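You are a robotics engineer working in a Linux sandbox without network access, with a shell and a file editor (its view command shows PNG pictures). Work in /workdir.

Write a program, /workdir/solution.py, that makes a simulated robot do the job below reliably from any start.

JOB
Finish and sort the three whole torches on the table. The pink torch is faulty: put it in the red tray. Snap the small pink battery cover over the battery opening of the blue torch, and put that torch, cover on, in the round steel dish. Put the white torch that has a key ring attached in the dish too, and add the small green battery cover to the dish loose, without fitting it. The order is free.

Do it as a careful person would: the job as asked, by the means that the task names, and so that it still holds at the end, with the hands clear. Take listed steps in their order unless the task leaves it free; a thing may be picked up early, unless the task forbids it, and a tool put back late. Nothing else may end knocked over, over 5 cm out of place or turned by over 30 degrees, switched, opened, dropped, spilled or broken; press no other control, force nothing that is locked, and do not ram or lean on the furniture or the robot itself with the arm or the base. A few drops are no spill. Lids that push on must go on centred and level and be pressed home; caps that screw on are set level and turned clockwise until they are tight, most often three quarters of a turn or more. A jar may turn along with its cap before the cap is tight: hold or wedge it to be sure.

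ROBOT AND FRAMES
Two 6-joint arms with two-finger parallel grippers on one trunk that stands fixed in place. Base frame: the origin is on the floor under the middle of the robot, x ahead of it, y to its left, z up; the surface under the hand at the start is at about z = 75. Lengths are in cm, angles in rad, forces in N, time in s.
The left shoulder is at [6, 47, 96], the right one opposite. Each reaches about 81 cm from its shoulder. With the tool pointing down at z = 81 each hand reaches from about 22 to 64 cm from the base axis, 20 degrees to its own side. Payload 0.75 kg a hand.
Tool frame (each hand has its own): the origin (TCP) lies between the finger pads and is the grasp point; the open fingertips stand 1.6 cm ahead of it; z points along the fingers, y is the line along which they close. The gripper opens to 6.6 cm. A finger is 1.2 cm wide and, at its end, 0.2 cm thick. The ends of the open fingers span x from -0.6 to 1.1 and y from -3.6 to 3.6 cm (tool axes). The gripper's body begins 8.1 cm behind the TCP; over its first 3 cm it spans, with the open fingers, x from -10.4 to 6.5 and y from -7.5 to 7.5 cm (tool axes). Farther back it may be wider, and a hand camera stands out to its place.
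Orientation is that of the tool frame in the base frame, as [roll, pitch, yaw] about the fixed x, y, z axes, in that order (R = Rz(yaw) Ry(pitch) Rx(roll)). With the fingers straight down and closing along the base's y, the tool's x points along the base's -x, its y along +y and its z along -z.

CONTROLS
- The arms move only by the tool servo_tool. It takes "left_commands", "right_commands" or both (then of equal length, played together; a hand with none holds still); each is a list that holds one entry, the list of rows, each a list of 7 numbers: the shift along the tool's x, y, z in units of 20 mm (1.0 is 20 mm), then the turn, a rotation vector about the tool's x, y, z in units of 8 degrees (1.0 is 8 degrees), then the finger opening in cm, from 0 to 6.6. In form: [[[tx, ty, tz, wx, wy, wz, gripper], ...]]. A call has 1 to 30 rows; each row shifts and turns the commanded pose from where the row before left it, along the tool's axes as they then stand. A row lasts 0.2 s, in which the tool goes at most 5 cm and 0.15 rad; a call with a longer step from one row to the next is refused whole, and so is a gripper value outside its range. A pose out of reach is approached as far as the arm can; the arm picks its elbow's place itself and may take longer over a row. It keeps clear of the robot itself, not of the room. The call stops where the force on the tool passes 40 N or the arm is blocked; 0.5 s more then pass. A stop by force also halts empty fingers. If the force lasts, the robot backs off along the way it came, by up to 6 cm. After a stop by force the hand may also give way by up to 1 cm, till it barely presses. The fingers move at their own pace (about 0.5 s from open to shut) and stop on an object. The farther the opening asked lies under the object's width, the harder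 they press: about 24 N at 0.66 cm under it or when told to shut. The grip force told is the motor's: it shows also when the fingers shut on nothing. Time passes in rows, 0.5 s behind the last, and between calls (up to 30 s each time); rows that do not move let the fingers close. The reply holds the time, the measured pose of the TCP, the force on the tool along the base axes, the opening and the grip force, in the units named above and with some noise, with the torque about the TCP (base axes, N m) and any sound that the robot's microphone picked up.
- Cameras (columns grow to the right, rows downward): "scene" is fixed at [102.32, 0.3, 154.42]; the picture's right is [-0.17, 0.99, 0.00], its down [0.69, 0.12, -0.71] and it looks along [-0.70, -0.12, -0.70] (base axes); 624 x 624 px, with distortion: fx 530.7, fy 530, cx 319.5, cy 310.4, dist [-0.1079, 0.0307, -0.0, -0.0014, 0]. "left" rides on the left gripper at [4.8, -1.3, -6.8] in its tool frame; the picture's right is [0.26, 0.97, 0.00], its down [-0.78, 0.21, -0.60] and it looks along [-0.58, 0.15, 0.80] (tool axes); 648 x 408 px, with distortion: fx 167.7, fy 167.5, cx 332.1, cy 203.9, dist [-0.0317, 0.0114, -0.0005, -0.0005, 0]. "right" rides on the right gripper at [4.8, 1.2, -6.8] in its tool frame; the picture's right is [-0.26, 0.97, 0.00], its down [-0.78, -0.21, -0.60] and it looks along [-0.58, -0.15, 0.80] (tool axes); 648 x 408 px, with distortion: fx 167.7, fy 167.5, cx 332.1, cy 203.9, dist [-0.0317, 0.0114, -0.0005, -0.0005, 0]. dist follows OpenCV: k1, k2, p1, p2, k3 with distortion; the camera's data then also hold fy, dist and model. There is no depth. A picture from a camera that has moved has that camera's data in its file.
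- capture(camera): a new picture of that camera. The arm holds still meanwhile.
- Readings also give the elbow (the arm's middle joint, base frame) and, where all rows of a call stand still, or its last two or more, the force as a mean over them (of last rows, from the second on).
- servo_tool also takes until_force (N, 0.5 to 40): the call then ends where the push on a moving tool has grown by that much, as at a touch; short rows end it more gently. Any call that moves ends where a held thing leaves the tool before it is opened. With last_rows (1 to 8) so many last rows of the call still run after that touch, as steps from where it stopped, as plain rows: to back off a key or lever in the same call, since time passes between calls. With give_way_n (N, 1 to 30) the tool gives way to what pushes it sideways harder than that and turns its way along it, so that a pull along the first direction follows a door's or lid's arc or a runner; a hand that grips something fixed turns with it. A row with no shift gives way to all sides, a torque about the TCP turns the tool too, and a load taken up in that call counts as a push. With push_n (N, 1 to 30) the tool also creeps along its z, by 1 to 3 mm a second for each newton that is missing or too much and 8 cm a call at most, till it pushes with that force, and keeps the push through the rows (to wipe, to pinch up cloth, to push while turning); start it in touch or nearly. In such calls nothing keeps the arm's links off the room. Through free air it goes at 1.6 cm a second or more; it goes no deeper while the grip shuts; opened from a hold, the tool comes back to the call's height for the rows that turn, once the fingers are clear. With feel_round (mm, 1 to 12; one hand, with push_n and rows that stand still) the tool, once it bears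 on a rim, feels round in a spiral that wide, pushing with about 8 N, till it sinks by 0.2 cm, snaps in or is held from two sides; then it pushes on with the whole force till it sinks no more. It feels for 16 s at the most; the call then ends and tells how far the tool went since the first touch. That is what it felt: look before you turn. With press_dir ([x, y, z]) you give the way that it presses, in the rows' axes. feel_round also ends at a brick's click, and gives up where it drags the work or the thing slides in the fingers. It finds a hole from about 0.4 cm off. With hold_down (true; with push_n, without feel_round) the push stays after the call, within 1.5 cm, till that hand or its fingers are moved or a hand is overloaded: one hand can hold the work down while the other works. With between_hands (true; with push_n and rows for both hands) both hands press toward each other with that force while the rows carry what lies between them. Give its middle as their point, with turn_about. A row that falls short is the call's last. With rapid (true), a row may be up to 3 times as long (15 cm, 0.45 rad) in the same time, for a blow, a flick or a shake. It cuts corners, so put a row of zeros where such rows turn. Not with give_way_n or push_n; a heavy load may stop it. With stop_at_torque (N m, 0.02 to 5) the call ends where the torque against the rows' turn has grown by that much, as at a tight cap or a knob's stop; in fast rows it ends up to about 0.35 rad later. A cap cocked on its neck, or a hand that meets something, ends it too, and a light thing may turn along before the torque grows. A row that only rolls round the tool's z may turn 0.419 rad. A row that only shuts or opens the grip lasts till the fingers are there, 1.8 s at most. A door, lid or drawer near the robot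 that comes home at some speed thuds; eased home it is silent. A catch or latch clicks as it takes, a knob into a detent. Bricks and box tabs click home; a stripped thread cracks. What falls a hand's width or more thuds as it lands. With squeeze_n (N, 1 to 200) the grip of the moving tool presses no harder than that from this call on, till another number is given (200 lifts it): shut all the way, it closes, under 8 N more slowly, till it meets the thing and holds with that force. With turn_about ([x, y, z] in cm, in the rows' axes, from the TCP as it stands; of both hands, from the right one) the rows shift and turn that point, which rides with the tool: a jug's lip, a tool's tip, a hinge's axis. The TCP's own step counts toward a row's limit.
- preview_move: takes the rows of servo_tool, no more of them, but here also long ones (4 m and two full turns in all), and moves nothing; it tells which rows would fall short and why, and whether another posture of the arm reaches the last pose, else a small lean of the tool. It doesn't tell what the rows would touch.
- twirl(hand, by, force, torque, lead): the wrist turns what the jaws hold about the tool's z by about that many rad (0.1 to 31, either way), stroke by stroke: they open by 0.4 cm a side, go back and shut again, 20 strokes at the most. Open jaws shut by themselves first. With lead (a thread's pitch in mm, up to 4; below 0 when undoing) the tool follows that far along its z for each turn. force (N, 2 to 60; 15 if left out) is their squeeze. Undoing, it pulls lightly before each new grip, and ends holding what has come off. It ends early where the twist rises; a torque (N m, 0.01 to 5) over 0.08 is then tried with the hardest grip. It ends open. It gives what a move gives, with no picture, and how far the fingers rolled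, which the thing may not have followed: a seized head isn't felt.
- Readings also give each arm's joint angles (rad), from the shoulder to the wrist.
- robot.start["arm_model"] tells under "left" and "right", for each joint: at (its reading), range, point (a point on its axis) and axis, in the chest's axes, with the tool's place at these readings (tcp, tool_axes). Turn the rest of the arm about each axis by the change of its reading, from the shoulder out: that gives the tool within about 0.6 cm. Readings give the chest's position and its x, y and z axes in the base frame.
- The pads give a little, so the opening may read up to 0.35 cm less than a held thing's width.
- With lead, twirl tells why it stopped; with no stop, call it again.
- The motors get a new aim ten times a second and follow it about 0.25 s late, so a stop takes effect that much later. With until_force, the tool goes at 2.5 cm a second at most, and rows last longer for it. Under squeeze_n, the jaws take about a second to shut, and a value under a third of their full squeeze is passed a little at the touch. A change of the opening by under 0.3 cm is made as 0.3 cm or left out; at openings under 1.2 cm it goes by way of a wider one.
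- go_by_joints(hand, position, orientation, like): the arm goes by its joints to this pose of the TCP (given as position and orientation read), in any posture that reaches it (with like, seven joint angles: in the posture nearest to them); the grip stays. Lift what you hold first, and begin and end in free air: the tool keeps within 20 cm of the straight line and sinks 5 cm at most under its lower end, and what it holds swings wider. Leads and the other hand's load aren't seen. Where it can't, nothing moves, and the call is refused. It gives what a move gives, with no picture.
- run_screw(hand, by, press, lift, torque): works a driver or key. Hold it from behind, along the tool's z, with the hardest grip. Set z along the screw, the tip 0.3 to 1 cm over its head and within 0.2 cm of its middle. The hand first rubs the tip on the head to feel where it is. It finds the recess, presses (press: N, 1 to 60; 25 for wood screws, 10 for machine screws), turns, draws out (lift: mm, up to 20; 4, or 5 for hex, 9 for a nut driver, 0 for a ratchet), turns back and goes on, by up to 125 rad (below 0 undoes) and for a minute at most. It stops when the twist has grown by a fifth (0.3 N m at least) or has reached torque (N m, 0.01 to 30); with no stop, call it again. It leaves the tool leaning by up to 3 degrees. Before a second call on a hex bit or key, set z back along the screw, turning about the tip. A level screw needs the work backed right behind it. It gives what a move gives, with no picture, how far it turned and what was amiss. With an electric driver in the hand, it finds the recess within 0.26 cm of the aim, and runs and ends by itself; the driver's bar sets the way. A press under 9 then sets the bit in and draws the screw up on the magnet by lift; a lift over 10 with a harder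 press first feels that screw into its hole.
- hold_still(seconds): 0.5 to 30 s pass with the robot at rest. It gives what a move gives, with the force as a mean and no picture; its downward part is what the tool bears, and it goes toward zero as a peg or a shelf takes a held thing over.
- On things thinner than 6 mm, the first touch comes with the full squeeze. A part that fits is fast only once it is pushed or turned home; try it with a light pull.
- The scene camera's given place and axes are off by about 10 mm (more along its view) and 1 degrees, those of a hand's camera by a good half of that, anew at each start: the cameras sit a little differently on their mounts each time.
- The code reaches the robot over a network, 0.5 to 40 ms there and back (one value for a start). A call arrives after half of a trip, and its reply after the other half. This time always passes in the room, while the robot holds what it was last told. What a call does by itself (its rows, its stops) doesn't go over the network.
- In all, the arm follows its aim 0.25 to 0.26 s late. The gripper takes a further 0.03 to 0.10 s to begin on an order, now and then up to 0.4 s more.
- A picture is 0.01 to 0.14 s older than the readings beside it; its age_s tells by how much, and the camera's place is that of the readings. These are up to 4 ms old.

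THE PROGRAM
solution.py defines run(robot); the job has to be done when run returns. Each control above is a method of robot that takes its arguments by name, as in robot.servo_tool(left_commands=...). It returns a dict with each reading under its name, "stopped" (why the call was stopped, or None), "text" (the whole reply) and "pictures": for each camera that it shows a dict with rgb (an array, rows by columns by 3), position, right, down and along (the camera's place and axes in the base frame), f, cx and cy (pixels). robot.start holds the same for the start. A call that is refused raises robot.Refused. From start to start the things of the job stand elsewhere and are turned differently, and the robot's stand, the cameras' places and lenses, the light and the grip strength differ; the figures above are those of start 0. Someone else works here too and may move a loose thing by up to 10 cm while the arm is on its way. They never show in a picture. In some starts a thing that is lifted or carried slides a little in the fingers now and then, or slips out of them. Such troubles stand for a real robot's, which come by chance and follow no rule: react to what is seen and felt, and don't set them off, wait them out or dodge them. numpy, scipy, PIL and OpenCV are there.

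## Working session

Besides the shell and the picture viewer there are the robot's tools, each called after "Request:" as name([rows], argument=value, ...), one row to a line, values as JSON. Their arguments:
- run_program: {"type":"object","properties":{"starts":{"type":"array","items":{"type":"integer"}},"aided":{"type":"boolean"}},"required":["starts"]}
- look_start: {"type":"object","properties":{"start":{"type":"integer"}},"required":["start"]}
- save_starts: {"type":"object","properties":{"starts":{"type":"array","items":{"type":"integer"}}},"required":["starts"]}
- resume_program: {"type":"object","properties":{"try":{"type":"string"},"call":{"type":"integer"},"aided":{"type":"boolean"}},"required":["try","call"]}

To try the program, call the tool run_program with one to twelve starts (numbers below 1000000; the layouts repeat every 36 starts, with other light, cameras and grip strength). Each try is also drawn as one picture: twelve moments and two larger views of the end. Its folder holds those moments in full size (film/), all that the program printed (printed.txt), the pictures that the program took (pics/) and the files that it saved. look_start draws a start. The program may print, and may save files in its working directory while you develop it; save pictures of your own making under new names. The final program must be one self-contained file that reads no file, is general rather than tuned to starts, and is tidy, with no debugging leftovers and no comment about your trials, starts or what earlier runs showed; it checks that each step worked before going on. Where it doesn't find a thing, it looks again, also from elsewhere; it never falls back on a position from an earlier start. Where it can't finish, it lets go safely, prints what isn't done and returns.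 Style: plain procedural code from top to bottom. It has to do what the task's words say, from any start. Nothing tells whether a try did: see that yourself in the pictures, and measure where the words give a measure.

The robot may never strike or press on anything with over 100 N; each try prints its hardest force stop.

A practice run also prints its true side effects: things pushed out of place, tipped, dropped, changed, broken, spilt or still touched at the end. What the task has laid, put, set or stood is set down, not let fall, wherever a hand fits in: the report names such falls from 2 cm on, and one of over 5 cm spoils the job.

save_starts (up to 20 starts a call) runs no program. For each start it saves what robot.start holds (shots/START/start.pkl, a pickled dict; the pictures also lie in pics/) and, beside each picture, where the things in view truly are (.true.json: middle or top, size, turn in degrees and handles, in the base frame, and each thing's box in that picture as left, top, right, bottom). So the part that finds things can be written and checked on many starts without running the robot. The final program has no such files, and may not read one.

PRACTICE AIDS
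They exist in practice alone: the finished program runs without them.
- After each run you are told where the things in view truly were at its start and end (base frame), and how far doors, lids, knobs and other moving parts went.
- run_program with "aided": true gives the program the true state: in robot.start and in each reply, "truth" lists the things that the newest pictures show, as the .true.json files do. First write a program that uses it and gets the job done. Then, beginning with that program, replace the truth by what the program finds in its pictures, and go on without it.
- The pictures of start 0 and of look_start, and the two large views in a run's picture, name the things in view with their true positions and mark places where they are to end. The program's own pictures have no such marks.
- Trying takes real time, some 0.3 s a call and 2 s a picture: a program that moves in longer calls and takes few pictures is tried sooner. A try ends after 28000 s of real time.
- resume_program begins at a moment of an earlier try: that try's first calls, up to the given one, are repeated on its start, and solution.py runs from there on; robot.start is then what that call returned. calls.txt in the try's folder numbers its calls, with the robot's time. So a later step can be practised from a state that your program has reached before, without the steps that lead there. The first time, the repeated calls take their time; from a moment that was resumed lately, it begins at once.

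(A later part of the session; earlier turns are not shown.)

```bash
cd /workdir; cat dev/geo.py dev/kin.py dev/arm.py
```

```text
from itertools import product

import cv2
import numpy as np
from scipy.interpolate import PchipInterpolator
from scipy.ndimage import gaussian_filter1d
from scipy.optimize import least_squares
from scipy.spatial import cKDTree
from scipy.spatial.transform import Rotation

TABLE = 75.0            # height of the table top (cm)


# ---------------------------------------------------------------- poses and cameras

def frame(position, rotation=None):
    """A 4 x 4 pose."""
    pose = np.eye(4)
    pose[:3, 3] = position
    if rotation is not None:
        pose[:3, :3] = rotation
    return pose


def turn(vector):
    return Rotation.from_rotvec(vector).as_matrix()


def nudged(pose, step):
    """The pose shifted by step[:3] and turned in place by step[3:], both in the outer axes."""
    return frame(pose[:3, 3] + step[:3], turn(step[3:6]) @ pose[:3, :3])


def gap(start, end):
    """The step that takes one pose to the other (see nudged)."""
    spin = Rotation.from_matrix(end[:3, :3] @ start[:3, :3].T).as_rotvec()
    return np.r_[end[:3, 3] - start[:3, 3], spin]


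def distance(pose, other):
    """How far apart two poses are, seen from above."""
    return np.linalg.norm(pose[:2, 3] - other[:2, 3])


def carry(pose, points):
    return np.asarray(points, float) @ pose[:3, :3].T + pose[:3, 3]


def inv(pose):
    return frame(-pose[:3, :3].T @ pose[:3, 3], pose[:3, :3].T)


def make_view(picture):
    """A picture with its lens and the pose that the robot gives for its camera."""
    axes = np.column_stack([picture["right"], picture["down"], picture["along"]])
    pose = frame(picture["position"], Rotation.from_matrix(axes).as_matrix())
    lens = np.array([[picture["f"], 0, picture["cx"]],
                     [0, picture.get("fy", picture["f"]), picture["cy"]], [0, 0, 1]], float)
    return {"rgb": np.ascontiguousarray(picture["rgb"]), "lens": lens, "given": pose, "pose": pose.copy(),
            "dist": np.array(picture.get("dist", np.zeros(5)), float)}


def project(view, points, pose=None):
    """Pixels of points; those behind the camera land far outside the picture."""
    local = carry(inv(view["pose"] if pose is None else pose), points)
    depth = np.maximum(local[..., 2], 1e-3)
    x, y = np.clip(local[..., 0] / depth, -4, 4), np.clip(local[..., 1] / depth, -4, 4)
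    k1, k2, p1, p2, k3 = view["dist"]
    r2 = x * x + y * y
    radial = 1 + r2 * (k1 + r2 * (k2 + r2 * k3))
    u = x * radial + 2 * p1 * x * y + p2 * (r2 + 2 * x * x)
    v = y * radial + p1 * (r2 + 2 * y * y) + 2 * p2 * x * y
    lens = view["lens"]
    return np.stack([lens[0, 0] * u + lens[0, 2], lens[1, 1] * v + lens[1, 2]], -1)


def rays(view, pixels):
    """Viewing directions of pixels in the camera's axes, at depth 1."""
    pixels = np.asarray(pixels, float).reshape(-1, 1, 2)
    flat = cv2.undistortPointsIter(pixels, view["lens"], view["dist"], None, None,
                                   (cv2.TERM_CRITERIA_COUNT, 30, 0))[:, 0]
    return np.c_[flat, np.ones(len(flat))]


def on_level(pose, directions, z):
    """Where the rays of a camera meet the level z."""
    outward = directions @ pose[:3, :3].T
    reach = (z - pose[2, 3]) / np.minimum(outward[:, 2], -1e-3)
    return pose[:3, 3] + outward * reach[:, None]


def sample(image, pixels):
    pixels = pixels.astype(np.float32)
    return cv2.remap(image, pixels[..., 0], pixels[..., 1], cv2.INTER_LINEAR, borderMode=cv2.BORDER_REPLICATE)


def inside(view, pixels, margin=2):
    height, width = view["rgb"].shape[:2]
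    return ((pixels[..., 0] > margin) & (pixels[..., 0] < width - 1 - margin)
            & (pixels[..., 1] > margin) & (pixels[..., 1] < height - 1 - margin))


def level_grid(corner, shape, cell, z):
    """Points of a grid on the level z: rows go along x, columns along y."""
    x, y = np.meshgrid(corner[0] + cell * np.arange(shape[0]), corner[1] + cell * np.arange(shape[1]), indexing="ij")
    return np.stack([x, y, np.full_like(x, z)], -1)


# ---------------------------------------------------------------- arm kinematics

def make_chain(start, side):
    """The arm's six real joints in the base frame."""
    model = start["arm_model"][side]
    chest = frame(start["chest position"], np.array(start["chest axes"], float).T)
    real = [i for i, axis in enumerate(model["axis"]) if np.linalg.norm(axis) > 0.5]
    axes = np.array(model["axis"], float)[real] @ chest[:3, :3].T
    tool = frame(model["tcp"], Rotation.from_matrix(np.array(model["tool_axes"], float).T).as_matrix())
    return {"real": real, "at": np.array(model["at"])[real], "range": np.array(model["range"])[real],
            "points": carry(chest, np.array(model["point"])[real]), "tool": chest @ tool,
            "axes": axes / np.linalg.norm(axes, axis=1, keepdims=True)}


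def forward(chain, angles):
    """The tool's pose at these joint angles, and its Jacobian (cm and rad per rad)."""
    moved, points, axes = np.eye(4), [], []
    for point, axis, change in zip(chain["points"], chain["axes"], angles - chain["at"]):
        points.append(carry(moved, point))
        axes.append(moved[:3, :3] @ axis)
        spin = cv2.Rodrigues(axis * change)[0]
        moved = moved @ frame(point - spin @ point, spin)
    tool = moved @ chain["tool"]
    return tool, np.c_[np.cross(axes, tool[:3, 3] - np.array(points)), axes].T


def solve_joints(chain, pose, seed):
    """Joint angles near the seed that give the pose, or None."""
    angles, weight = np.array(seed, float), np.array([1, 1, 1, 20, 20, 20])
    for _ in range(40):
        tool, jacobian = forward(chain, angles)
        miss = gap(tool, pose) * weight
        if np.linalg.norm(miss) < 0.003:
            return angles
        jacobian = jacobian * weight[:, None]
        step = np.linalg.solve(jacobian.T @ jacobian + 0.5 * np.eye(6), jacobian.T @ miss)
        angles += step / max(1, np.abs(step).max() / 0.4)
    return None


# ---------------------------------------------------------------- moving an arm
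# The joints are soft and have friction: a joint rests `sag` off its aim, and trails it by `band`
# against the way it last went. Both are learnt while moving and taken out of the commands.
# `drift` is the step from the pose that is read to where the hand camera shows the tool to be.

STRAIGHT_DOWN = np.diag([-1.0, 1.0, -1.0])
JOINT_STEP = np.array([0.05, 0.045, 0.06, 0.09, 0.09, 0.13])      # rad in one row
WIDE = 6.6


def make_arm(robot, side, sounds):
    chain = make_chain(robot.start, side)
    arm = {"robot": robot, "side": side, "chain": chain, "joints": chain["at"], "grip": WIDE, "drift": np.zeros(6),
           "sag": np.array([0, 0.012, 0.005, 0, 0, 0]), "band": np.array([3, 17, 9, 7, 4, 3]) / 1000,
           "doubt": np.tile(np.diag([0.008, 0.004]) ** 2, (6, 1, 1)), "sounds": sounds, "load": None}
    take_readings(arm, robot.start)
    arm["aim"] = arm["read"]
    arm["mount"] = arm["given mount"] = inv(arm["read"]) @ make_view(robot.start["pictures"][side])["given"]
    return arm


def take_readings(arm, reply):
    side = arm["side"]
    arm["read"] = frame(reply[side + "_position"], Rotation.from_euler("xyz", reply[side + "_orientation"]).as_matrix())
    angles = np.array(reply[side + "_joint angles"])[arm["chain"]["real"]]
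    solved = solve_joints(arm["chain"], arm["read"], angles)
    arm["joints"] = angles if solved is None else solved
    arm["opening"], arm["force"] = reply[side + "_opening"], np.array(reply[side + "_force"])


def tool_pose(arm):
    """Where the tool truly is."""
    return nudged(arm["read"], arm["drift"])


def hand(position, yaw, lean=(0, 0)):
    """A tool pose: fingers down and turned by yaw, then leant so that they point toward lean (x, y in rad)."""
    return frame(position, turn([lean[1], -lean[0], 0]) @ turn([0, 0, yaw]) @ STRAIGHT_DOWN)


def yaw_and_lean(pose):
    along = pose[:3, 2]
    flat = np.linalg.norm(along[:2])
    lean = along[:2] / max(flat, 1e-9) * np.arctan2(flat, -along[2])
    upright = turn([-lean[1], lean[0], 0]) @ pose[:3, :3] @ STRAIGHT_DOWN
    return np.arctan2(upright[1, 0], upright[0, 0]), lean


def wrapped(angle):
    return (angle + np.pi) % (2 * np.pi) - np.pi


def raised(pose, height):
    return frame(pose[:3, 3] + [0, 0, height], pose[:3, :3])


def backed(pose, length):
    return pose @ frame([0, 0, -length])


def within_range(chain, angles, margin):
    return angles is not None and bool(np.all((angles > chain["range"][:, 0] + margin)
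                                              & (angles < chain["range"][:, 1] - margin)))


def stretch(arm, pose):
    """How far the wrist is from the shoulder at a tool pose, as a share of the straight arm."""
    shoulder, elbow, _, wrist = arm["chain"]["points"][1:5]
    back = carry(inv(arm["chain"]["tool"]), wrist)
    length = np.linalg.norm(elbow - shoulder) + np.linalg.norm(wrist - elbow)
    return np.linalg.norm(carry(pose, back) - shoulder) / length


def is_untwisted(angles):
    """Whether the wrist is bent its usual way, clear of the straight posture in which it flips."""
    return angles[4] > 0.2 and abs(angles[3]) < 1.6


def joints_for(arm, pose):
    """The joint angles for a tool pose, or None where it is out of reach."""
    chain = arm["chain"]
    if stretch(arm, pose) > 0.985:
        return None
    outward = pose[:2, 3] - chain["points"][0, :2]
    seed = np.array([np.arctan2(outward[1], outward[0]) * chain["axes"][0, 2], 0.5, 1.4, 0, 1.2, 0])
    upright = forward(chain, seed)
    seed[5] = wrapped(yaw_and_lean(pose)[0] - yaw_and_lean(upright[0])[0]) * np.sign(upright[1][5, 5])
    angles = solve_joints(chain, pose, seed)
    if angles is not None:
        angles[5] = wrapped(angles[5])
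    return angles if within_range(chain, angles, 0.12) and is_untwisted(angles) else None


def joint_path(arm, start, angles, end, step):
    """Joint angles along the straight way between two read poses, with the wrist turning whichever
    way its range allows; None where there is no such way."""
    (yaw, lean), (end_yaw, end_lean) = yaw_and_lean(start), yaw_and_lean(end)
    short = wrapped(end_yaw - yaw)
    for swing in (short, short - np.copysign(2 * np.pi, short)):
        count = int(np.ceil(max(np.linalg.norm(end[:3, 3] - start[:3, 3]) / step, abs(swing) / 0.12,
                                np.linalg.norm(end_lean - lean) / 0.07, 1)))
        path = [angles]
        for part in np.arange(1, count + 1) / count:
            pose = hand(start[:3, 3] + part * (end[:3, 3] - start[:3, 3]), yaw + part * swing,
                        lean + part * (end_lean - lean))
            solved = solve_joints(arm["chain"], pose, path[-1])
            if not (within_range(arm["chain"], solved, 0.01) or part < 0.2 and solved is not None):
                break
            pieces = int(np.ceil(max(np.max(np.abs(solved - path[-1]) / JOINT_STEP), 1)))
            path += list(np.linspace(path[-1], solved, pieces + 1)[1:])
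        else:
            return path[1:]
    return None


def rows_between(start, aims, grip):
    """servo_tool rows that take the commanded pose through the aims, and the pose after each row."""
    rows, poses = [], []
    for aim in aims:
        whole = gap(start, aim)
        count = int(np.ceil(max(np.linalg.norm(whole[:3]) / 4.8, np.linalg.norm(whole[3:]) / 0.145, 1)))
        for _ in range(count):
            step = start[:3, :3].T @ (whole / count).reshape(2, 3).T
            rows.append([*map(float, step[:, 0] / 2), *map(float, step[:, 1] / np.radians(8)), float(grip)])
            start = nudged(start, whole / count)
            poses.append(start)
    return rows, poses


def send(arm, aims, **options):
    """Commands the aims one after the other; tells whether all were played."""
    rows, poses = rows_between(arm["aim"], aims, arm["grip"])
    for first in range(0, len(rows), 30):
        try:
            reply = arm["robot"].servo_tool(**{arm["side"] + "_commands": [rows[first:first + 30]]}, **options)
        except arm["robot"].Refused:
            return False
        take_readings(arm, reply)
        arm["aim"] = poses[:first + 30][-1]
        arm["sounds"] += [line for line in reply["text"].splitlines() if line.startswith("heard")]
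        if reply["stopped"] or "out of reach" in reply["text"]:
            arm["aim"] = arm["read"] if reply["stopped"] else forward(arm["chain"], arm["joints"] - arm["sag"])[0]
            arm["doubt"][:, 0, 0] += 0.01 ** 2
            return False
    return True


def follow(arm, path):
    """Leads the joints along a path, ahead by their friction, then eases the aims to where they rest."""
    start, anchor, way, aims = arm["joints"], arm["joints"], np.zeros(6), []
    for angles in path:
        moving = np.abs(angles - anchor) > 0.0008
        way = np.where(moving, np.sign(angles - anchor), way)
        anchor = np.where(moving, angles, anchor)
        led = angles - arm["sag"] + way * arm["band"]
        aims.append(forward(arm["chain"], led)[0])
    if not send(arm, aims + [aims[-1]] * 3 + [forward(arm["chain"], path[-1] - arm["sag"])[0]]):
        return False
    travel = min(np.abs(path[-1] - start)[:5].max(), 0.5)
    arm["doubt"] += np.diag([0.02 * travel + 0.0005, 0.004 * travel + 0.0002]) ** 2
    for joint in np.flatnonzero(way):
        sight, doubt = np.array([1, -way[joint]]), arm["doubt"][joint]
        surprise = arm["joints"][joint] - path[-1][joint]
        gain = doubt @ sight / (sight @ doubt @ sight + 0.002 ** 2)
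        arm["sag"][joint] += gain[0] * surprise
        arm["band"][joint] = max(arm["band"][joint] + gain[1] * surprise, 0.001)
        doubt -= np.outer(gain, sight @ doubt)
    return True


def move(arm, *poses, step=2.0):
    """Takes the tool through true poses in straight lines; tells whether it got through."""
    start, path = arm["read"], [arm["joints"]]
    for pose in poses:
        end = nudged(pose, -arm["drift"])
        piece = joint_path(arm, start, path[-1], end, step)
        if piece is None:
            return False
        start, path = end, path + piece
    return follow(arm, path[1:])


def settle(arm, pose, tolerance=0.08, moves=3):
    """Moves to a pose again and again until the readings agree with it; tells whether the moves got through."""
    for _ in range(moves):
        if not move(arm, pose):
            return False
        if np.linalg.norm(gap(tool_pose(arm), pose)[:3]) < tolerance:
            break
    return True


def creep(arm, pose):
    """Edges down to a nearby pose in small corrections, which friction upsets least."""
    for _ in range(12):
        miss = gap(tool_pose(arm), pose)
        if np.linalg.norm(miss[:2]) < 0.05 and miss[2] > -0.12:
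            return
        step = np.r_[0.5 * miss[:2], np.clip(0.6 * miss[2], -0.2, 0.15), 0.15 * miss[3:]]
        if not send(arm, [nudged(arm["aim"], step)]):
            return


def relax(arm):
    """Stops pushing on whatever the tool touches."""
    follow(arm, [arm["joints"]])


def set_grip(arm, opening, squeeze=200):
    arm["grip"] = min(opening, WIDE)
    if not send(arm, [arm["aim"]] * (3 if squeeze > 8 else 8), squeeze_n=squeeze):
        relax(arm)
```

```bash
cd /workdir; cat dev/shape.py dev/models.py dev/col.py dev/find.py dev/see.py
```

```text
# ---------------------------------------------------------------- shapes and their outlines in a picture

def make_shape(sections, squareness, window=()):
    """A body given by its cross-sections (x, half width, bottom, top), and the corners of a dark window in it."""
    sections = np.array(sections, float)
    arc = np.r_[0, np.cumsum(np.linalg.norm(np.diff(sections, axis=0), axis=1))]
    x, half, bottom, top = PchipInterpolator(arc, sections)(np.linspace(0, arc[-1], 48)).T[:, :, None]
    around = np.arange(-1, 34) * np.pi / 16
    cos, sin = (np.sign(c) * np.abs(c) ** (2 / squareness) for c in (np.cos(around), np.sin(around)))
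    points = np.stack([x + 0 * cos, half * cos, (top + bottom) / 2 + (top - bottom) / 2 * sin], -1)
    normals = np.cross(np.gradient(points, axis=1), np.gradient(points, axis=0))
    points, normals = points[:, 1:-1], normals[:, 1:-1]
    normals /= np.linalg.norm(normals, axis=-1, keepdims=True) + 1e-12
    ends = np.ones_like(normals[:1]) * [1, 0, 0]
    return {"points": np.vstack([points[:1], points, points[-1:]]), "normals": np.vstack([-ends, normals, ends]),
            "window": along_edges([*window, *window[:1]], 0.07), "skin": points[np.r_[0:47:3, 47], ::2].reshape(-1, 3),
            "parts": [(1.0, points[np.r_[first:min(first + 6, 47):2, min(first + 6, 47)], ::2].reshape(-1, 3))
                      for first in range(0, 47, 6)]}


def make_vessel(rim, floor, wall_shade):
    """An open vessel given by the corners of its rim and of its floor, anticlockwise from above."""
    rings = np.linspace(floor, rim, 8)
    count = int(np.linalg.norm(rings[-1, 1] - rings[-1, 0]) / 0.4) + 1
    skin = np.linspace(rings, np.roll(rings, 1, axis=1), count, endpoint=False)
    return {"points": np.zeros((0, 0, 3)), "normals": np.zeros((0, 0, 3)), "window": along_edges([*rim, rim[0]], 0.4),
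            "skin": skin.reshape(-1, 3), "mouth": np.vstack([skin[:, -1].reshape(-1, 3) * [part, part, 1]
                                                             for part in np.arange(0.1, 1, 0.15)]),
            "parts": [(wall_shade, rings[-1]), (1.0, rings[0])]}


def along_edges(corners, spacing):
    """Points along a chain of straight edges, clear of the corners, each with the edge's direction."""
    found = [np.zeros((0, 6))]
    for first, second in zip(np.array(corners), np.array(corners)[1:]):
        length = np.linalg.norm(second - first)
        parts = np.linspace(0.2, 0.8, int(0.6 * length / spacing) + 2)[:, None]
        found.append(np.c_[first + parts * (second - first), np.ones_like(parts) * (second - first) / length])
    return np.vstack(found)


def outline(shape, pose, view):
    """The edges of a shape, in its own frame, as the camera sees them: points and directions."""
    eye = carry(inv(pose), view["pose"][:3, 3])
    facing = ((shape["points"] - eye) * shape["normals"]).sum(-1)
    both, found = np.concatenate([shape["points"], shape["normals"]], -1), []
    for here, there in ((np.s_[:-1], np.s_[1:]), (np.s_[:, :-1], np.s_[:, 1:])):
        turning = facing[here] * facing[there] < 0
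        part = (facing[here] / (facing[here] - facing[there] + 1e-12))[turning][:, None]
        found.append(both[here][turning] * (1 - part) + both[there][turning] * part)
    found = np.vstack(found)
    along = np.cross(found[:, 3:], found[:, :3] - eye)
    along /= np.linalg.norm(along, axis=1, keepdims=True) + 1e-9
    toward = eye - shape["window"][:, :3]
    in_view = toward[:, 2] > 0.35 * np.linalg.norm(toward, axis=1)
    return np.vstack([np.c_[found[:, :3], along], shape["window"][in_view]])


def edge_pixels(view, pose, edges):
    """Pixels of edge points, and the directions in the picture that lead off the thing."""
    pixels = project(view, carry(pose, edges[:, :3]))
    along = project(view, carry(pose, edges[:, :3] + 0.02 * edges[:, 3:])) - pixels
    along /= np.linalg.norm(along, axis=1, keepdims=True) + 1e-9
    return pixels, np.c_[-along[:, 1], along[:, 0]]


def fit_pose(shape, pose, views, image_of, slack, reaches=(6, 3, 2, 2)):
    """Moves a shape, within its slack, onto the edges at which image_of(view) falls off.
    Returns the pose and the share of the outline that was found."""
    start, step, slack = pose, np.zeros(6), np.array(slack, float)
    images = [-image_of(view) for view in views]
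    for reach in reaches:
        found, count = [], 0
        for view, image in zip(views, images):
            edges = outline(shape, pose, view)
            pixels, normals = edge_pixels(view, pose, edges)
            offsets, strength = steepest_rise(image, pixels, normals, reach)
            clear = (strength > 7) & inside(view, pixels, 3)
            found.append((view, edges[clear, :3], (pixels + normals * offsets[:, None])[clear], normals[clear]))
            count += len(edges)

        def misses(step):
            return np.concatenate([((project(view, carry(nudged(start, step), points)) - seen) * normals).sum(1)
                                   for view, points, seen, normals in found])

        step = least_squares(lambda step: np.r_[robust(misses(step)[:, None], 0.2 * reach) / 2, step / slack],
                             step, x_scale=[1, 1, 1, .3, .3, .3], method="lm").x
        pose = nudged(start, step)
    return pose, (np.abs(misses(step)) < 0.8).sum() / max(count, 1)


# ---------------------------------------------------------------- the things

# Cross-sections (x, half width, bottom, top) in cm. A torch's x runs from its tail to its lens and its z
# through the battery opening; a cover's x runs from its round end, with the screw hole, to its square end.
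TORCH_SECTIONS = [(-3.15, 0.1, -0.18, 0.19), (-3.0, 0.5, -0.66, 0.83), (-2.6, 0.84, -1.16, 1.33),
                  (-2.0, 1.07, -1.44, 1.64), (-1.2, 1.18, -1.52, 1.76), (-0.4, 1.17, -1.54, 1.74),
                  (0.3, 1.06, -1.35, 1.5), (0.8, 1.03, -1.0, 1.21), (1.3, 1.145, -1.0, 1.27),
                  (2.2, 1.3, -1.11, 1.37), (3.15, 1.3, -1.3, 1.44)]
COVER_SECTIONS = [(-1.8, 0.03, 0.01, 0.07), (-1.7, 0.33, -0.03, 0.2), (-1.4, 0.52, -0.04, 0.25),
                  (-0.8, 0.62, -0.1, 0.36), (0.0, 0.635, -0.1, 0.38), (1.0, 0.615, -0.08, 0.35),
                  (1.65, 0.57, -0.04, 0.29), (1.8, 0.35, -0.04, 0.23)]
OPENING = [(-1.777, 0.414, 1.53), (-0.169, 0.414, 1.53), (-0.169, -0.414, 1.53), (-1.777, -0.414, 1.53)]
TORCH = make_shape(TORCH_SECTIONS, 2.25)
OPEN_TORCH = make_shape(TORCH_SECTIONS, 2.25, OPENING)
COVER = make_shape(COVER_SECTIONS, 2.6)
COVER_TOP = 0.38
STANDING = frame([0, 0, 1.5], turn([0, np.radians(7), 0]))      # a torch on its narrow side
SEAT = frame([-1.02, 0, 1.6])                                    # the fitted cover in the torch's frame


def on_table(x, y, yaw):
    return frame([x, y, TABLE], turn([0, 0, yaw]))


def heading(pose):
    return np.arctan2(pose[1, 0], pose[0, 0])


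def is_on_lens(pose):
    return pose[2, 0] < -0.7


def is_lying(pose):
    return abs(pose[2, 1]) > 0.7


def bright_blue(view):
    return view["rgb"][..., 2].astype(np.float32)


def blueness(view):
    red, _, blue = view["rgb"].astype(np.float32).transpose(2, 0, 1)
    return blue + 1.5 * np.maximum(blue - red, 0)


def pinkness(view):
    return view["rgb"].astype(np.float32) @ np.float32([1.5, -3, 1.5])


def redness(view):
    return view["rgb"].astype(np.float32) @ np.float32([1, -1, 0])


def circle(radius, z):
    return [(radius * np.cos(angle), radius * np.sin(angle), z) for angle in np.arange(36) * np.pi / 18]


def oblong(length, width, z):
    return [(x * length / 2, y * width / 2, z) for x, y in ((1, 1), (-1, 1), (-1, -1), (1, -1))]


DISH = make_vessel(circle(5.95, 3.3), circle(4.55, 0.1), 0.4)
TRAY = make_vessel(oblong(11.7, 13.7, 3.4), oblong(10, 12, 0), 1.0)
LYING = [frame([0, 0, 1.2], turn([roll, 0, 0])) for roll in (1.7, -1.7)]
ON_LENS = frame([0, 0, 3.15], turn([0, np.pi / 2, 0]))
TIPPING = [frame([0, 0, 1.85], turn([0, pitch, 0])) for pitch in (-1.8, 1.8)]    # a cover on end, about to fall over
ALL_ROUND = np.radians(np.arange(0, 360, 15))


def make_things():
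    """What is known of each thing beforehand; its pose is None until it has been seen."""
    torch = {"shape": TORCH, "rests": [STANDING, *LYING], "yaws": ALL_ROUND, "length": 6.3, "level": 1.4, "cell": 0.22,
             "image": bright_blue, "flat": False, "merit": 0.65, "squeeze": 200}
    cover = {"shape": COVER, "rests": [np.eye(4)], "yaws": ALL_ROUND, "length": 3.6, "level": 0.2, "cell": 0.16,
             "image": bright_blue, "flat": True, "merit": 0.68, "squeeze": 5, "hollow up": False}
    vessel = {"rests": [np.eye(4)], "level": 3.3, "cell": 0.3, "merit": 0.6}
    things = {"dish": {**vessel, "shape": DISH, "colour": "pale", "yaws": ALL_ROUND[:1], "length": 13,
                       "image": bright_blue, "rim share": 0.3},
              "tray": {**vessel, "shape": TRAY, "colour": "red", "yaws": ALL_ROUND[:12], "length": 17,
                       "image": redness, "rim share": 0.55},
              "pink torch": dict(torch, colour="pink"), "white torch": dict(torch, colour="white", merit=0.72),
              "blue torch": dict(torch, colour="blue", shape=OPEN_TORCH, image=blueness, rests=[*torch["rests"], ON_LENS]),
              "pink cover": dict(cover, colour="pink"), "green cover": dict(cover, colour="green")}
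    return {name: dict(thing, name=name, pose=None, origin=None, vessel=None, misses=[], fumbles=[])
            for name, thing in things.items()}


# ---------------------------------------------------------------- colours

GROUND = np.array([56, 57, 63.0])           # the table's dark ground in neutral light
HUES = [("white", 240, 241, 239), ("white", 244, 244, 233), ("blue", 198, 228, 246), ("blue", 140, 180, 215), ("pink", 245, 211, 228),
        ("pink", 215, 160, 185), ("pink", 150, 90, 112), ("green", 140, 224, 166), ("green", 80, 165, 105),
        ("red", 232, 100, 88), ("red", 175, 50, 42), ("other", 240, 230, 192), ("other", 125, 105, 80),
        ("other", 100, 130, 205), ("other", 100, 170, 50), ("other", 100, 160, 160)]


def colour_cast(view):
    """The tint of the picture, from the table's ground. A hand's camera sees it clear only above the fingers."""
    rgb = cv2.blur(view["rgb"].astype(np.float32), (3, 3))[:None if view.get("fixed") else 140]
    pixels = np.mgrid[:rgb.shape[0]:4, :rgb.shape[1]:4].reshape(2, -1)
    x, y, _ = on_level(view["pose"], rays(view, pixels[::-1].T), TABLE).T
    seen = rgb[tuple(pixels)][(x > 20) & (x < 70) & (np.abs(y) < 45)]
    if len(seen) < 100:
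        return np.ones(3)
    coolness = (seen[:, 2] - seen[:, 0]) / (seen.sum(1) + 30)
    low, high = np.quantile(coolness, [0.7, 0.92])
    cast = np.median(seen[(coolness >= low) & (coolness <= high)], axis=0) / GROUND
    return cast / cast.mean()


def colour_masks(view):
    """For each colour, how light the picture is where it has that colour; "pale" is any colour of a torch or
    cover, and "burnt" too bright to tell."""
    if "masks" not in view:
        rgb = cv2.GaussianBlur(view["rgb"].astype(np.float32), (0, 0), 0.6) + 1
        cast, misses = colour_cast(view), []
        for _, *hue in HUES:
            hue = np.float32(hue * cast)
            expected = rgb[..., hue.argmin(), None] * (hue / hue.min())
            misses.append(np.log(np.minimum(expected, 255) / rgb).std(-1) + (expected[..., hue.argmax()] > 380))
        misses[0] -= 0.004
        misses[1] -= 0.006
        names = np.array([hue[0] for hue in HUES])[np.argmin(misses, axis=0)]
        light = np.clip((rgb.max(-1) - 85) / 170, 0, 1)
        view["masks"] = {name: light * (names == name) for name in ("white", "blue", "pink", "green", "red", "other")}
        view["masks"]["pale"] = sum(view["masks"][name] for name in ("white", "blue", "pink", "green"))
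        view["masks"]["burnt"] = view["masks"]["white"] * (rgb.max(-1) > 245)
    return view["masks"]


# ---------------------------------------------------------------- finding things

def silhouette(shape, pose, eye, level, cell, half):
    """How a shape looks from the eye, drawn on a level in a grid of that cell size round the shape's origin."""
    image = np.zeros((2 * half + 1,) * 2, np.uint8)
    for shade, points in shape["parts"]:
        outward = carry(pose, points) - eye
        flat = (eye + outward * ((level - eye[2]) / outward[:, 2:]))[:, :2] - pose[:2, 3]
        hull = cv2.convexHull(np.int32((flat[:, ::-1] / cell + half) * 16))
        cv2.fillConvexPoly(image, hull, int(255 * shade), cv2.LINE_8, 4)
    return image.astype(np.float32) / 255


def match_silhouettes(view, thing, middle, reach):
    """How well the thing's colour and silhouette match within reach (cm) of a place.
    Returns a grid of places, and the scores by way of resting, yaw and place."""
    masks, colour, cell = colour_masks(view), thing["colour"], thing["cell"]
    level, half = TABLE + thing["level"], int(0.5 * thing["length"] / cell) + 10
    count = np.int32(np.multiply(reach, [1, 1]) / cell) + half
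    grid = level_grid(np.array(middle[:2]) - count * cell, 2 * count + 1, cell, level)
    pixels = project(view, grid)
    seen = np.float32(inside(view, pixels))
    own = sample(masks[colour], pixels) * seen
    image = own if colour in ("white", "pale", "red") else own + sample(masks["burnt"], pixels) * seen
    spot = (int(thing["length"] / 2 / cell),) * 2
    tinted = cv2.blur(own, spot) > 0.12 * cv2.blur(image, spot)
    disc = cv2.getStructuringElement(cv2.MORPH_ELLIPSE, (9, 9))
    scores = []
    for rest in thing["rests"]:
        for yaw in thing["yaws"]:
            drawn = silhouette(thing["shape"], on_table(*middle[:2], yaw) @ rest, view["pose"][:3, 3], level, cell, half)
            near = cv2.dilate(np.float32(drawn > 0), disc)
            near /= near.sum()
            drawn -= (drawn * near).sum()
            mean, square, product = (cv2.filter2D(source, -1, kernel) for source, kernel in
                                     ((image, near), (image ** 2, near), (image, drawn * near)))
            spread = np.sqrt((np.maximum(square - mean ** 2, 0) + 0.01) * (drawn ** 2 * near).sum())
            scores.append((tinted * product / spread)[half:-half, half:-half])
    grid = grid[half:-half, half:-half, :2]
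    return grid, np.reshape(scores, (len(thing["rests"]), len(thing["yaws"]), *grid.shape[:2]))


def identify(view, thing, place):
    """The thing's pose near a place, either end first and resting in any of its ways, and its merit (0 to 1)."""
    grid, scores = match_silhouettes(view, thing, place, 1.5)
    yaws, found = thing["yaws"], []
    best_yaw = yaws[scores.max((0, 2, 3)).argmax()]
    for rest, by_yaw in zip(thing["rests"], scores):
        for end in (0, np.pi):
            options = by_yaw * (np.cos(yaws - best_yaw - end) > 0.8)[:, None, None]
            k, i, j = np.unravel_index(options.argmax(), options.shape)
            if options[k, i, j] > max(scores.max() - 0.15, 0):
                pose, share = refit(view, thing, on_table(*grid[i, j], yaws[k]) @ rest)
                found.append(((options[k, i, j] + share) / 2, pose))
    merit, pose = max(found, key=lambda pair: pair[0], default=(0, None))
    if merit and is_lying(pose):
        side = np.sign(pose[2, 1])
        if darkness(view, thing, pose, [-1.1, 0.8 * side, -0.55], [-1.1, 0.8 * side, 0.7]) < 0:      # the slot's side
            pose = refit(view, thing, on_table(*pose[:2, 3], heading(pose)) @ LYING[int(side > 0)])[0]
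    return merit, pose


def darkness(view, thing, pose, here, there):
    """By what share one spot of a torch is darker than another."""
    spots = np.array([here, there])[:, None] + np.outer(np.linspace(-0.4, 0.4, 7), [1, 0, 0])
    first, second = sample(thing["image"](view), project(view, carry(pose, spots))).mean(1)
    return 1 - first / (second + 1)


def hollowness(view, pose):
    """By what share a cover is darker inside than along both its edges, as it is when it lies hollow side up."""
    grid = level_grid((-0.8, -0.8), (32, 33), 0.05, 0.35)
    profile = sample(view["rgb"][..., 1].astype(np.float32) + 1, project(view, carry(pose, grid))).mean(0)
    edges = np.minimum(np.maximum.accumulate(profile), np.maximum.accumulate(profile[::-1])[::-1])
    return (1 - profile / edges)[8:-8].max()


def has_changed(before, view, thing):
    """Whether two pictures of the scene camera differ where a thing is, in a patch of a third of a cover or more."""
    grid = level_grid((-6, -6), (61, 61), 0.2, 0)
    near = np.linalg.norm(grid, axis=-1) < min(0.5 * thing["length"], 5.7)
    pixels = project(view, grid + [*thing["pose"][:2, 3], TABLE + thing["level"]])
    first, second = (sample(cv2.blur(picture["rgb"].astype(np.float32), (3, 3)), pixels) for picture in (before, view))
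    trace("  changed", thing["name"], round((np.abs(first - second).max(-1) > 25)[near].sum() * 0.2 ** 2, 1))
    return (np.abs(first - second).max(-1) > 25)[near].sum() * 0.2 ** 2 > 1.4


def refit(view, thing, pose):
    """A thing's pose on the table brought onto its outline, and the share of the outline that was found."""
    size = view["lens"][0, 0] / np.linalg.norm(view["pose"][:3, 3] - pose[:3, 3])
    return fit_pose(thing["shape"], pose, [view], thing["image"], [1, 1, 0.03, 0.02, 0.02, 0.3],
                    (max(0.5 * size, 3), 3, 2, 2))


def stands_there(view, vessel):
    """Whether a picture shows enough of a vessel's rim where the vessel is believed to be."""
    pose, share = refit(view, vessel, vessel["pose"])
    trace("  stands", vessel["name"], round(share, 2), gap(vessel["pose"], pose)[:2])
    return share > vessel["rim share"] and distance(pose, vessel["pose"]) < 0.7


def search(view, thing, middle, reach):
    """The likeliest poses of the thing within reach of a place, with their merits, best first."""
    grid, scores = match_silhouettes(view, thing, middle, reach)
    best, found = scores.max((0, 1)), []
    least = max(best.max() - 0.25, 0.45)
    while best.max() > least and len(found) < 4:
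        place = grid[np.unravel_index(best.argmax(), best.shape)]
        best[np.linalg.norm(grid - place, axis=-1) < 0.7 * thing["length"]] = 0
        found.append(identify(view, thing, place))
    return sorted((pair for pair in found if pair[0] > 0.55), key=lambda pair: -pair[0])


# ---------------------------------------------------------------- looking with a hand

def snap_view(arm):
    """A picture from the hand's camera, posed as the arm believes."""
    view = make_view(arm["robot"].capture(camera=arm["side"])["pictures"][arm["side"]])
    arm["read"] = view["given"] @ inv(arm["given mount"])
    solved = solve_joints(arm["chain"], arm["read"], arm["joints"])
    arm["joints"] = arm["joints"] if solved is None else solved
    view["given"], view["pose"] = arm["read"] @ arm["mount"], tool_pose(arm) @ arm["mount"]
    return view


def look(world, arm):
    """A picture located on the table's print, which also tells where the tool truly is."""
    view = snap_view(arm)
    believed = view["pose"]
    nearest = sorted(world["map"][1:], key=lambda other: np.linalg.norm(other["pose"][:2, 3] - believed[:2, 3]))[:1]
    fits = [(25, believed)]
    for reach in (1.5, 4.5):
        view["pose"] = believed
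        fits.append((locate(view, world["map"][:1] + nearest, reach), view["pose"]))
        if fits[-1][0] > 90:
            break
    view["pose"] = max(fits, key=lambda fit: fit[0])[1]
    view["located"] = [fit[0] for fit in fits[1:]]  # trace
    arm["drift"] = gap(arm["read"], view["pose"] @ inv(arm["mount"]))
    return view


def scene_view(world):
    view = make_view(world["robot"].capture(camera="scene")["pictures"]["scene"])
    return dict(view, pose=world["map"][0]["pose"], fixed=True)


def park(arm):
    """Takes a hand up and aside, where it hides nothing from the scene camera."""
    place = hand([28, 36 if arm["side"] == "left" else -38, 100], 0)
    if np.linalg.norm(gap(tool_pose(arm), place)[:3]) > 4:
        now = tool_pose(arm)
        clear = raised(now, max(TABLE + 14 - now[2, 3], 0.1))
        if not move(arm, clear, place):
            move(arm, place)


def calibrate(arm):
    """Finds the camera's place on the gripper from the fingers, held up against the wall."""
    side = 1 if arm["side"] == "left" else -1
    fits = []
    for lean in ([0.85, -0.52 * side], [1.05, -0.3 * side], [0.7, -0.8 * side]):
        move(arm, hand([48, 20 * side, 103], -0.55 * side, lean))
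        shots = []
        for opening in (2.5, WIDE):
            set_grip(arm, opening)
            shots.append((snap_view(arm), arm["opening"]))
        fits.append(fit_mount(shots, arm["given mount"]))
        trace("calibrate", arm["side"], round(fits[-1][1], 2))
        if fits[-1][1] > 0.6:
            break
    arm["mount"] = max(fits, key=lambda fit: fit[1])[0]


def survey(world):
    """Calibrates both hands, and ties pictures from them and from the scene camera into one map."""
    scene = make_view(world["robot"].start["pictures"]["scene"])
    views = [scene]
    for arm, side in zip(world["arms"], (1, -1)):
        move(arm, hand([30, 24 * side, 102], 0))
    for arm, side in zip(world["arms"], (1, -1)):
        calibrate(arm)
        for x, y, z in ((46, 16, 95), (32, 8, 92), (32, 30, 95)):
            move(arm, hand([x, y * side, z], -0.5 * side))
            view = snap_view(arm)
            if locate(view, [scene], 6) >= 30:
                views.append(view)
        park(arm)
    adjust(views, [(2.0, 0.015)] + [(0.4, 0.08)] * (len(views) - 1))
    world["map"] = views
```

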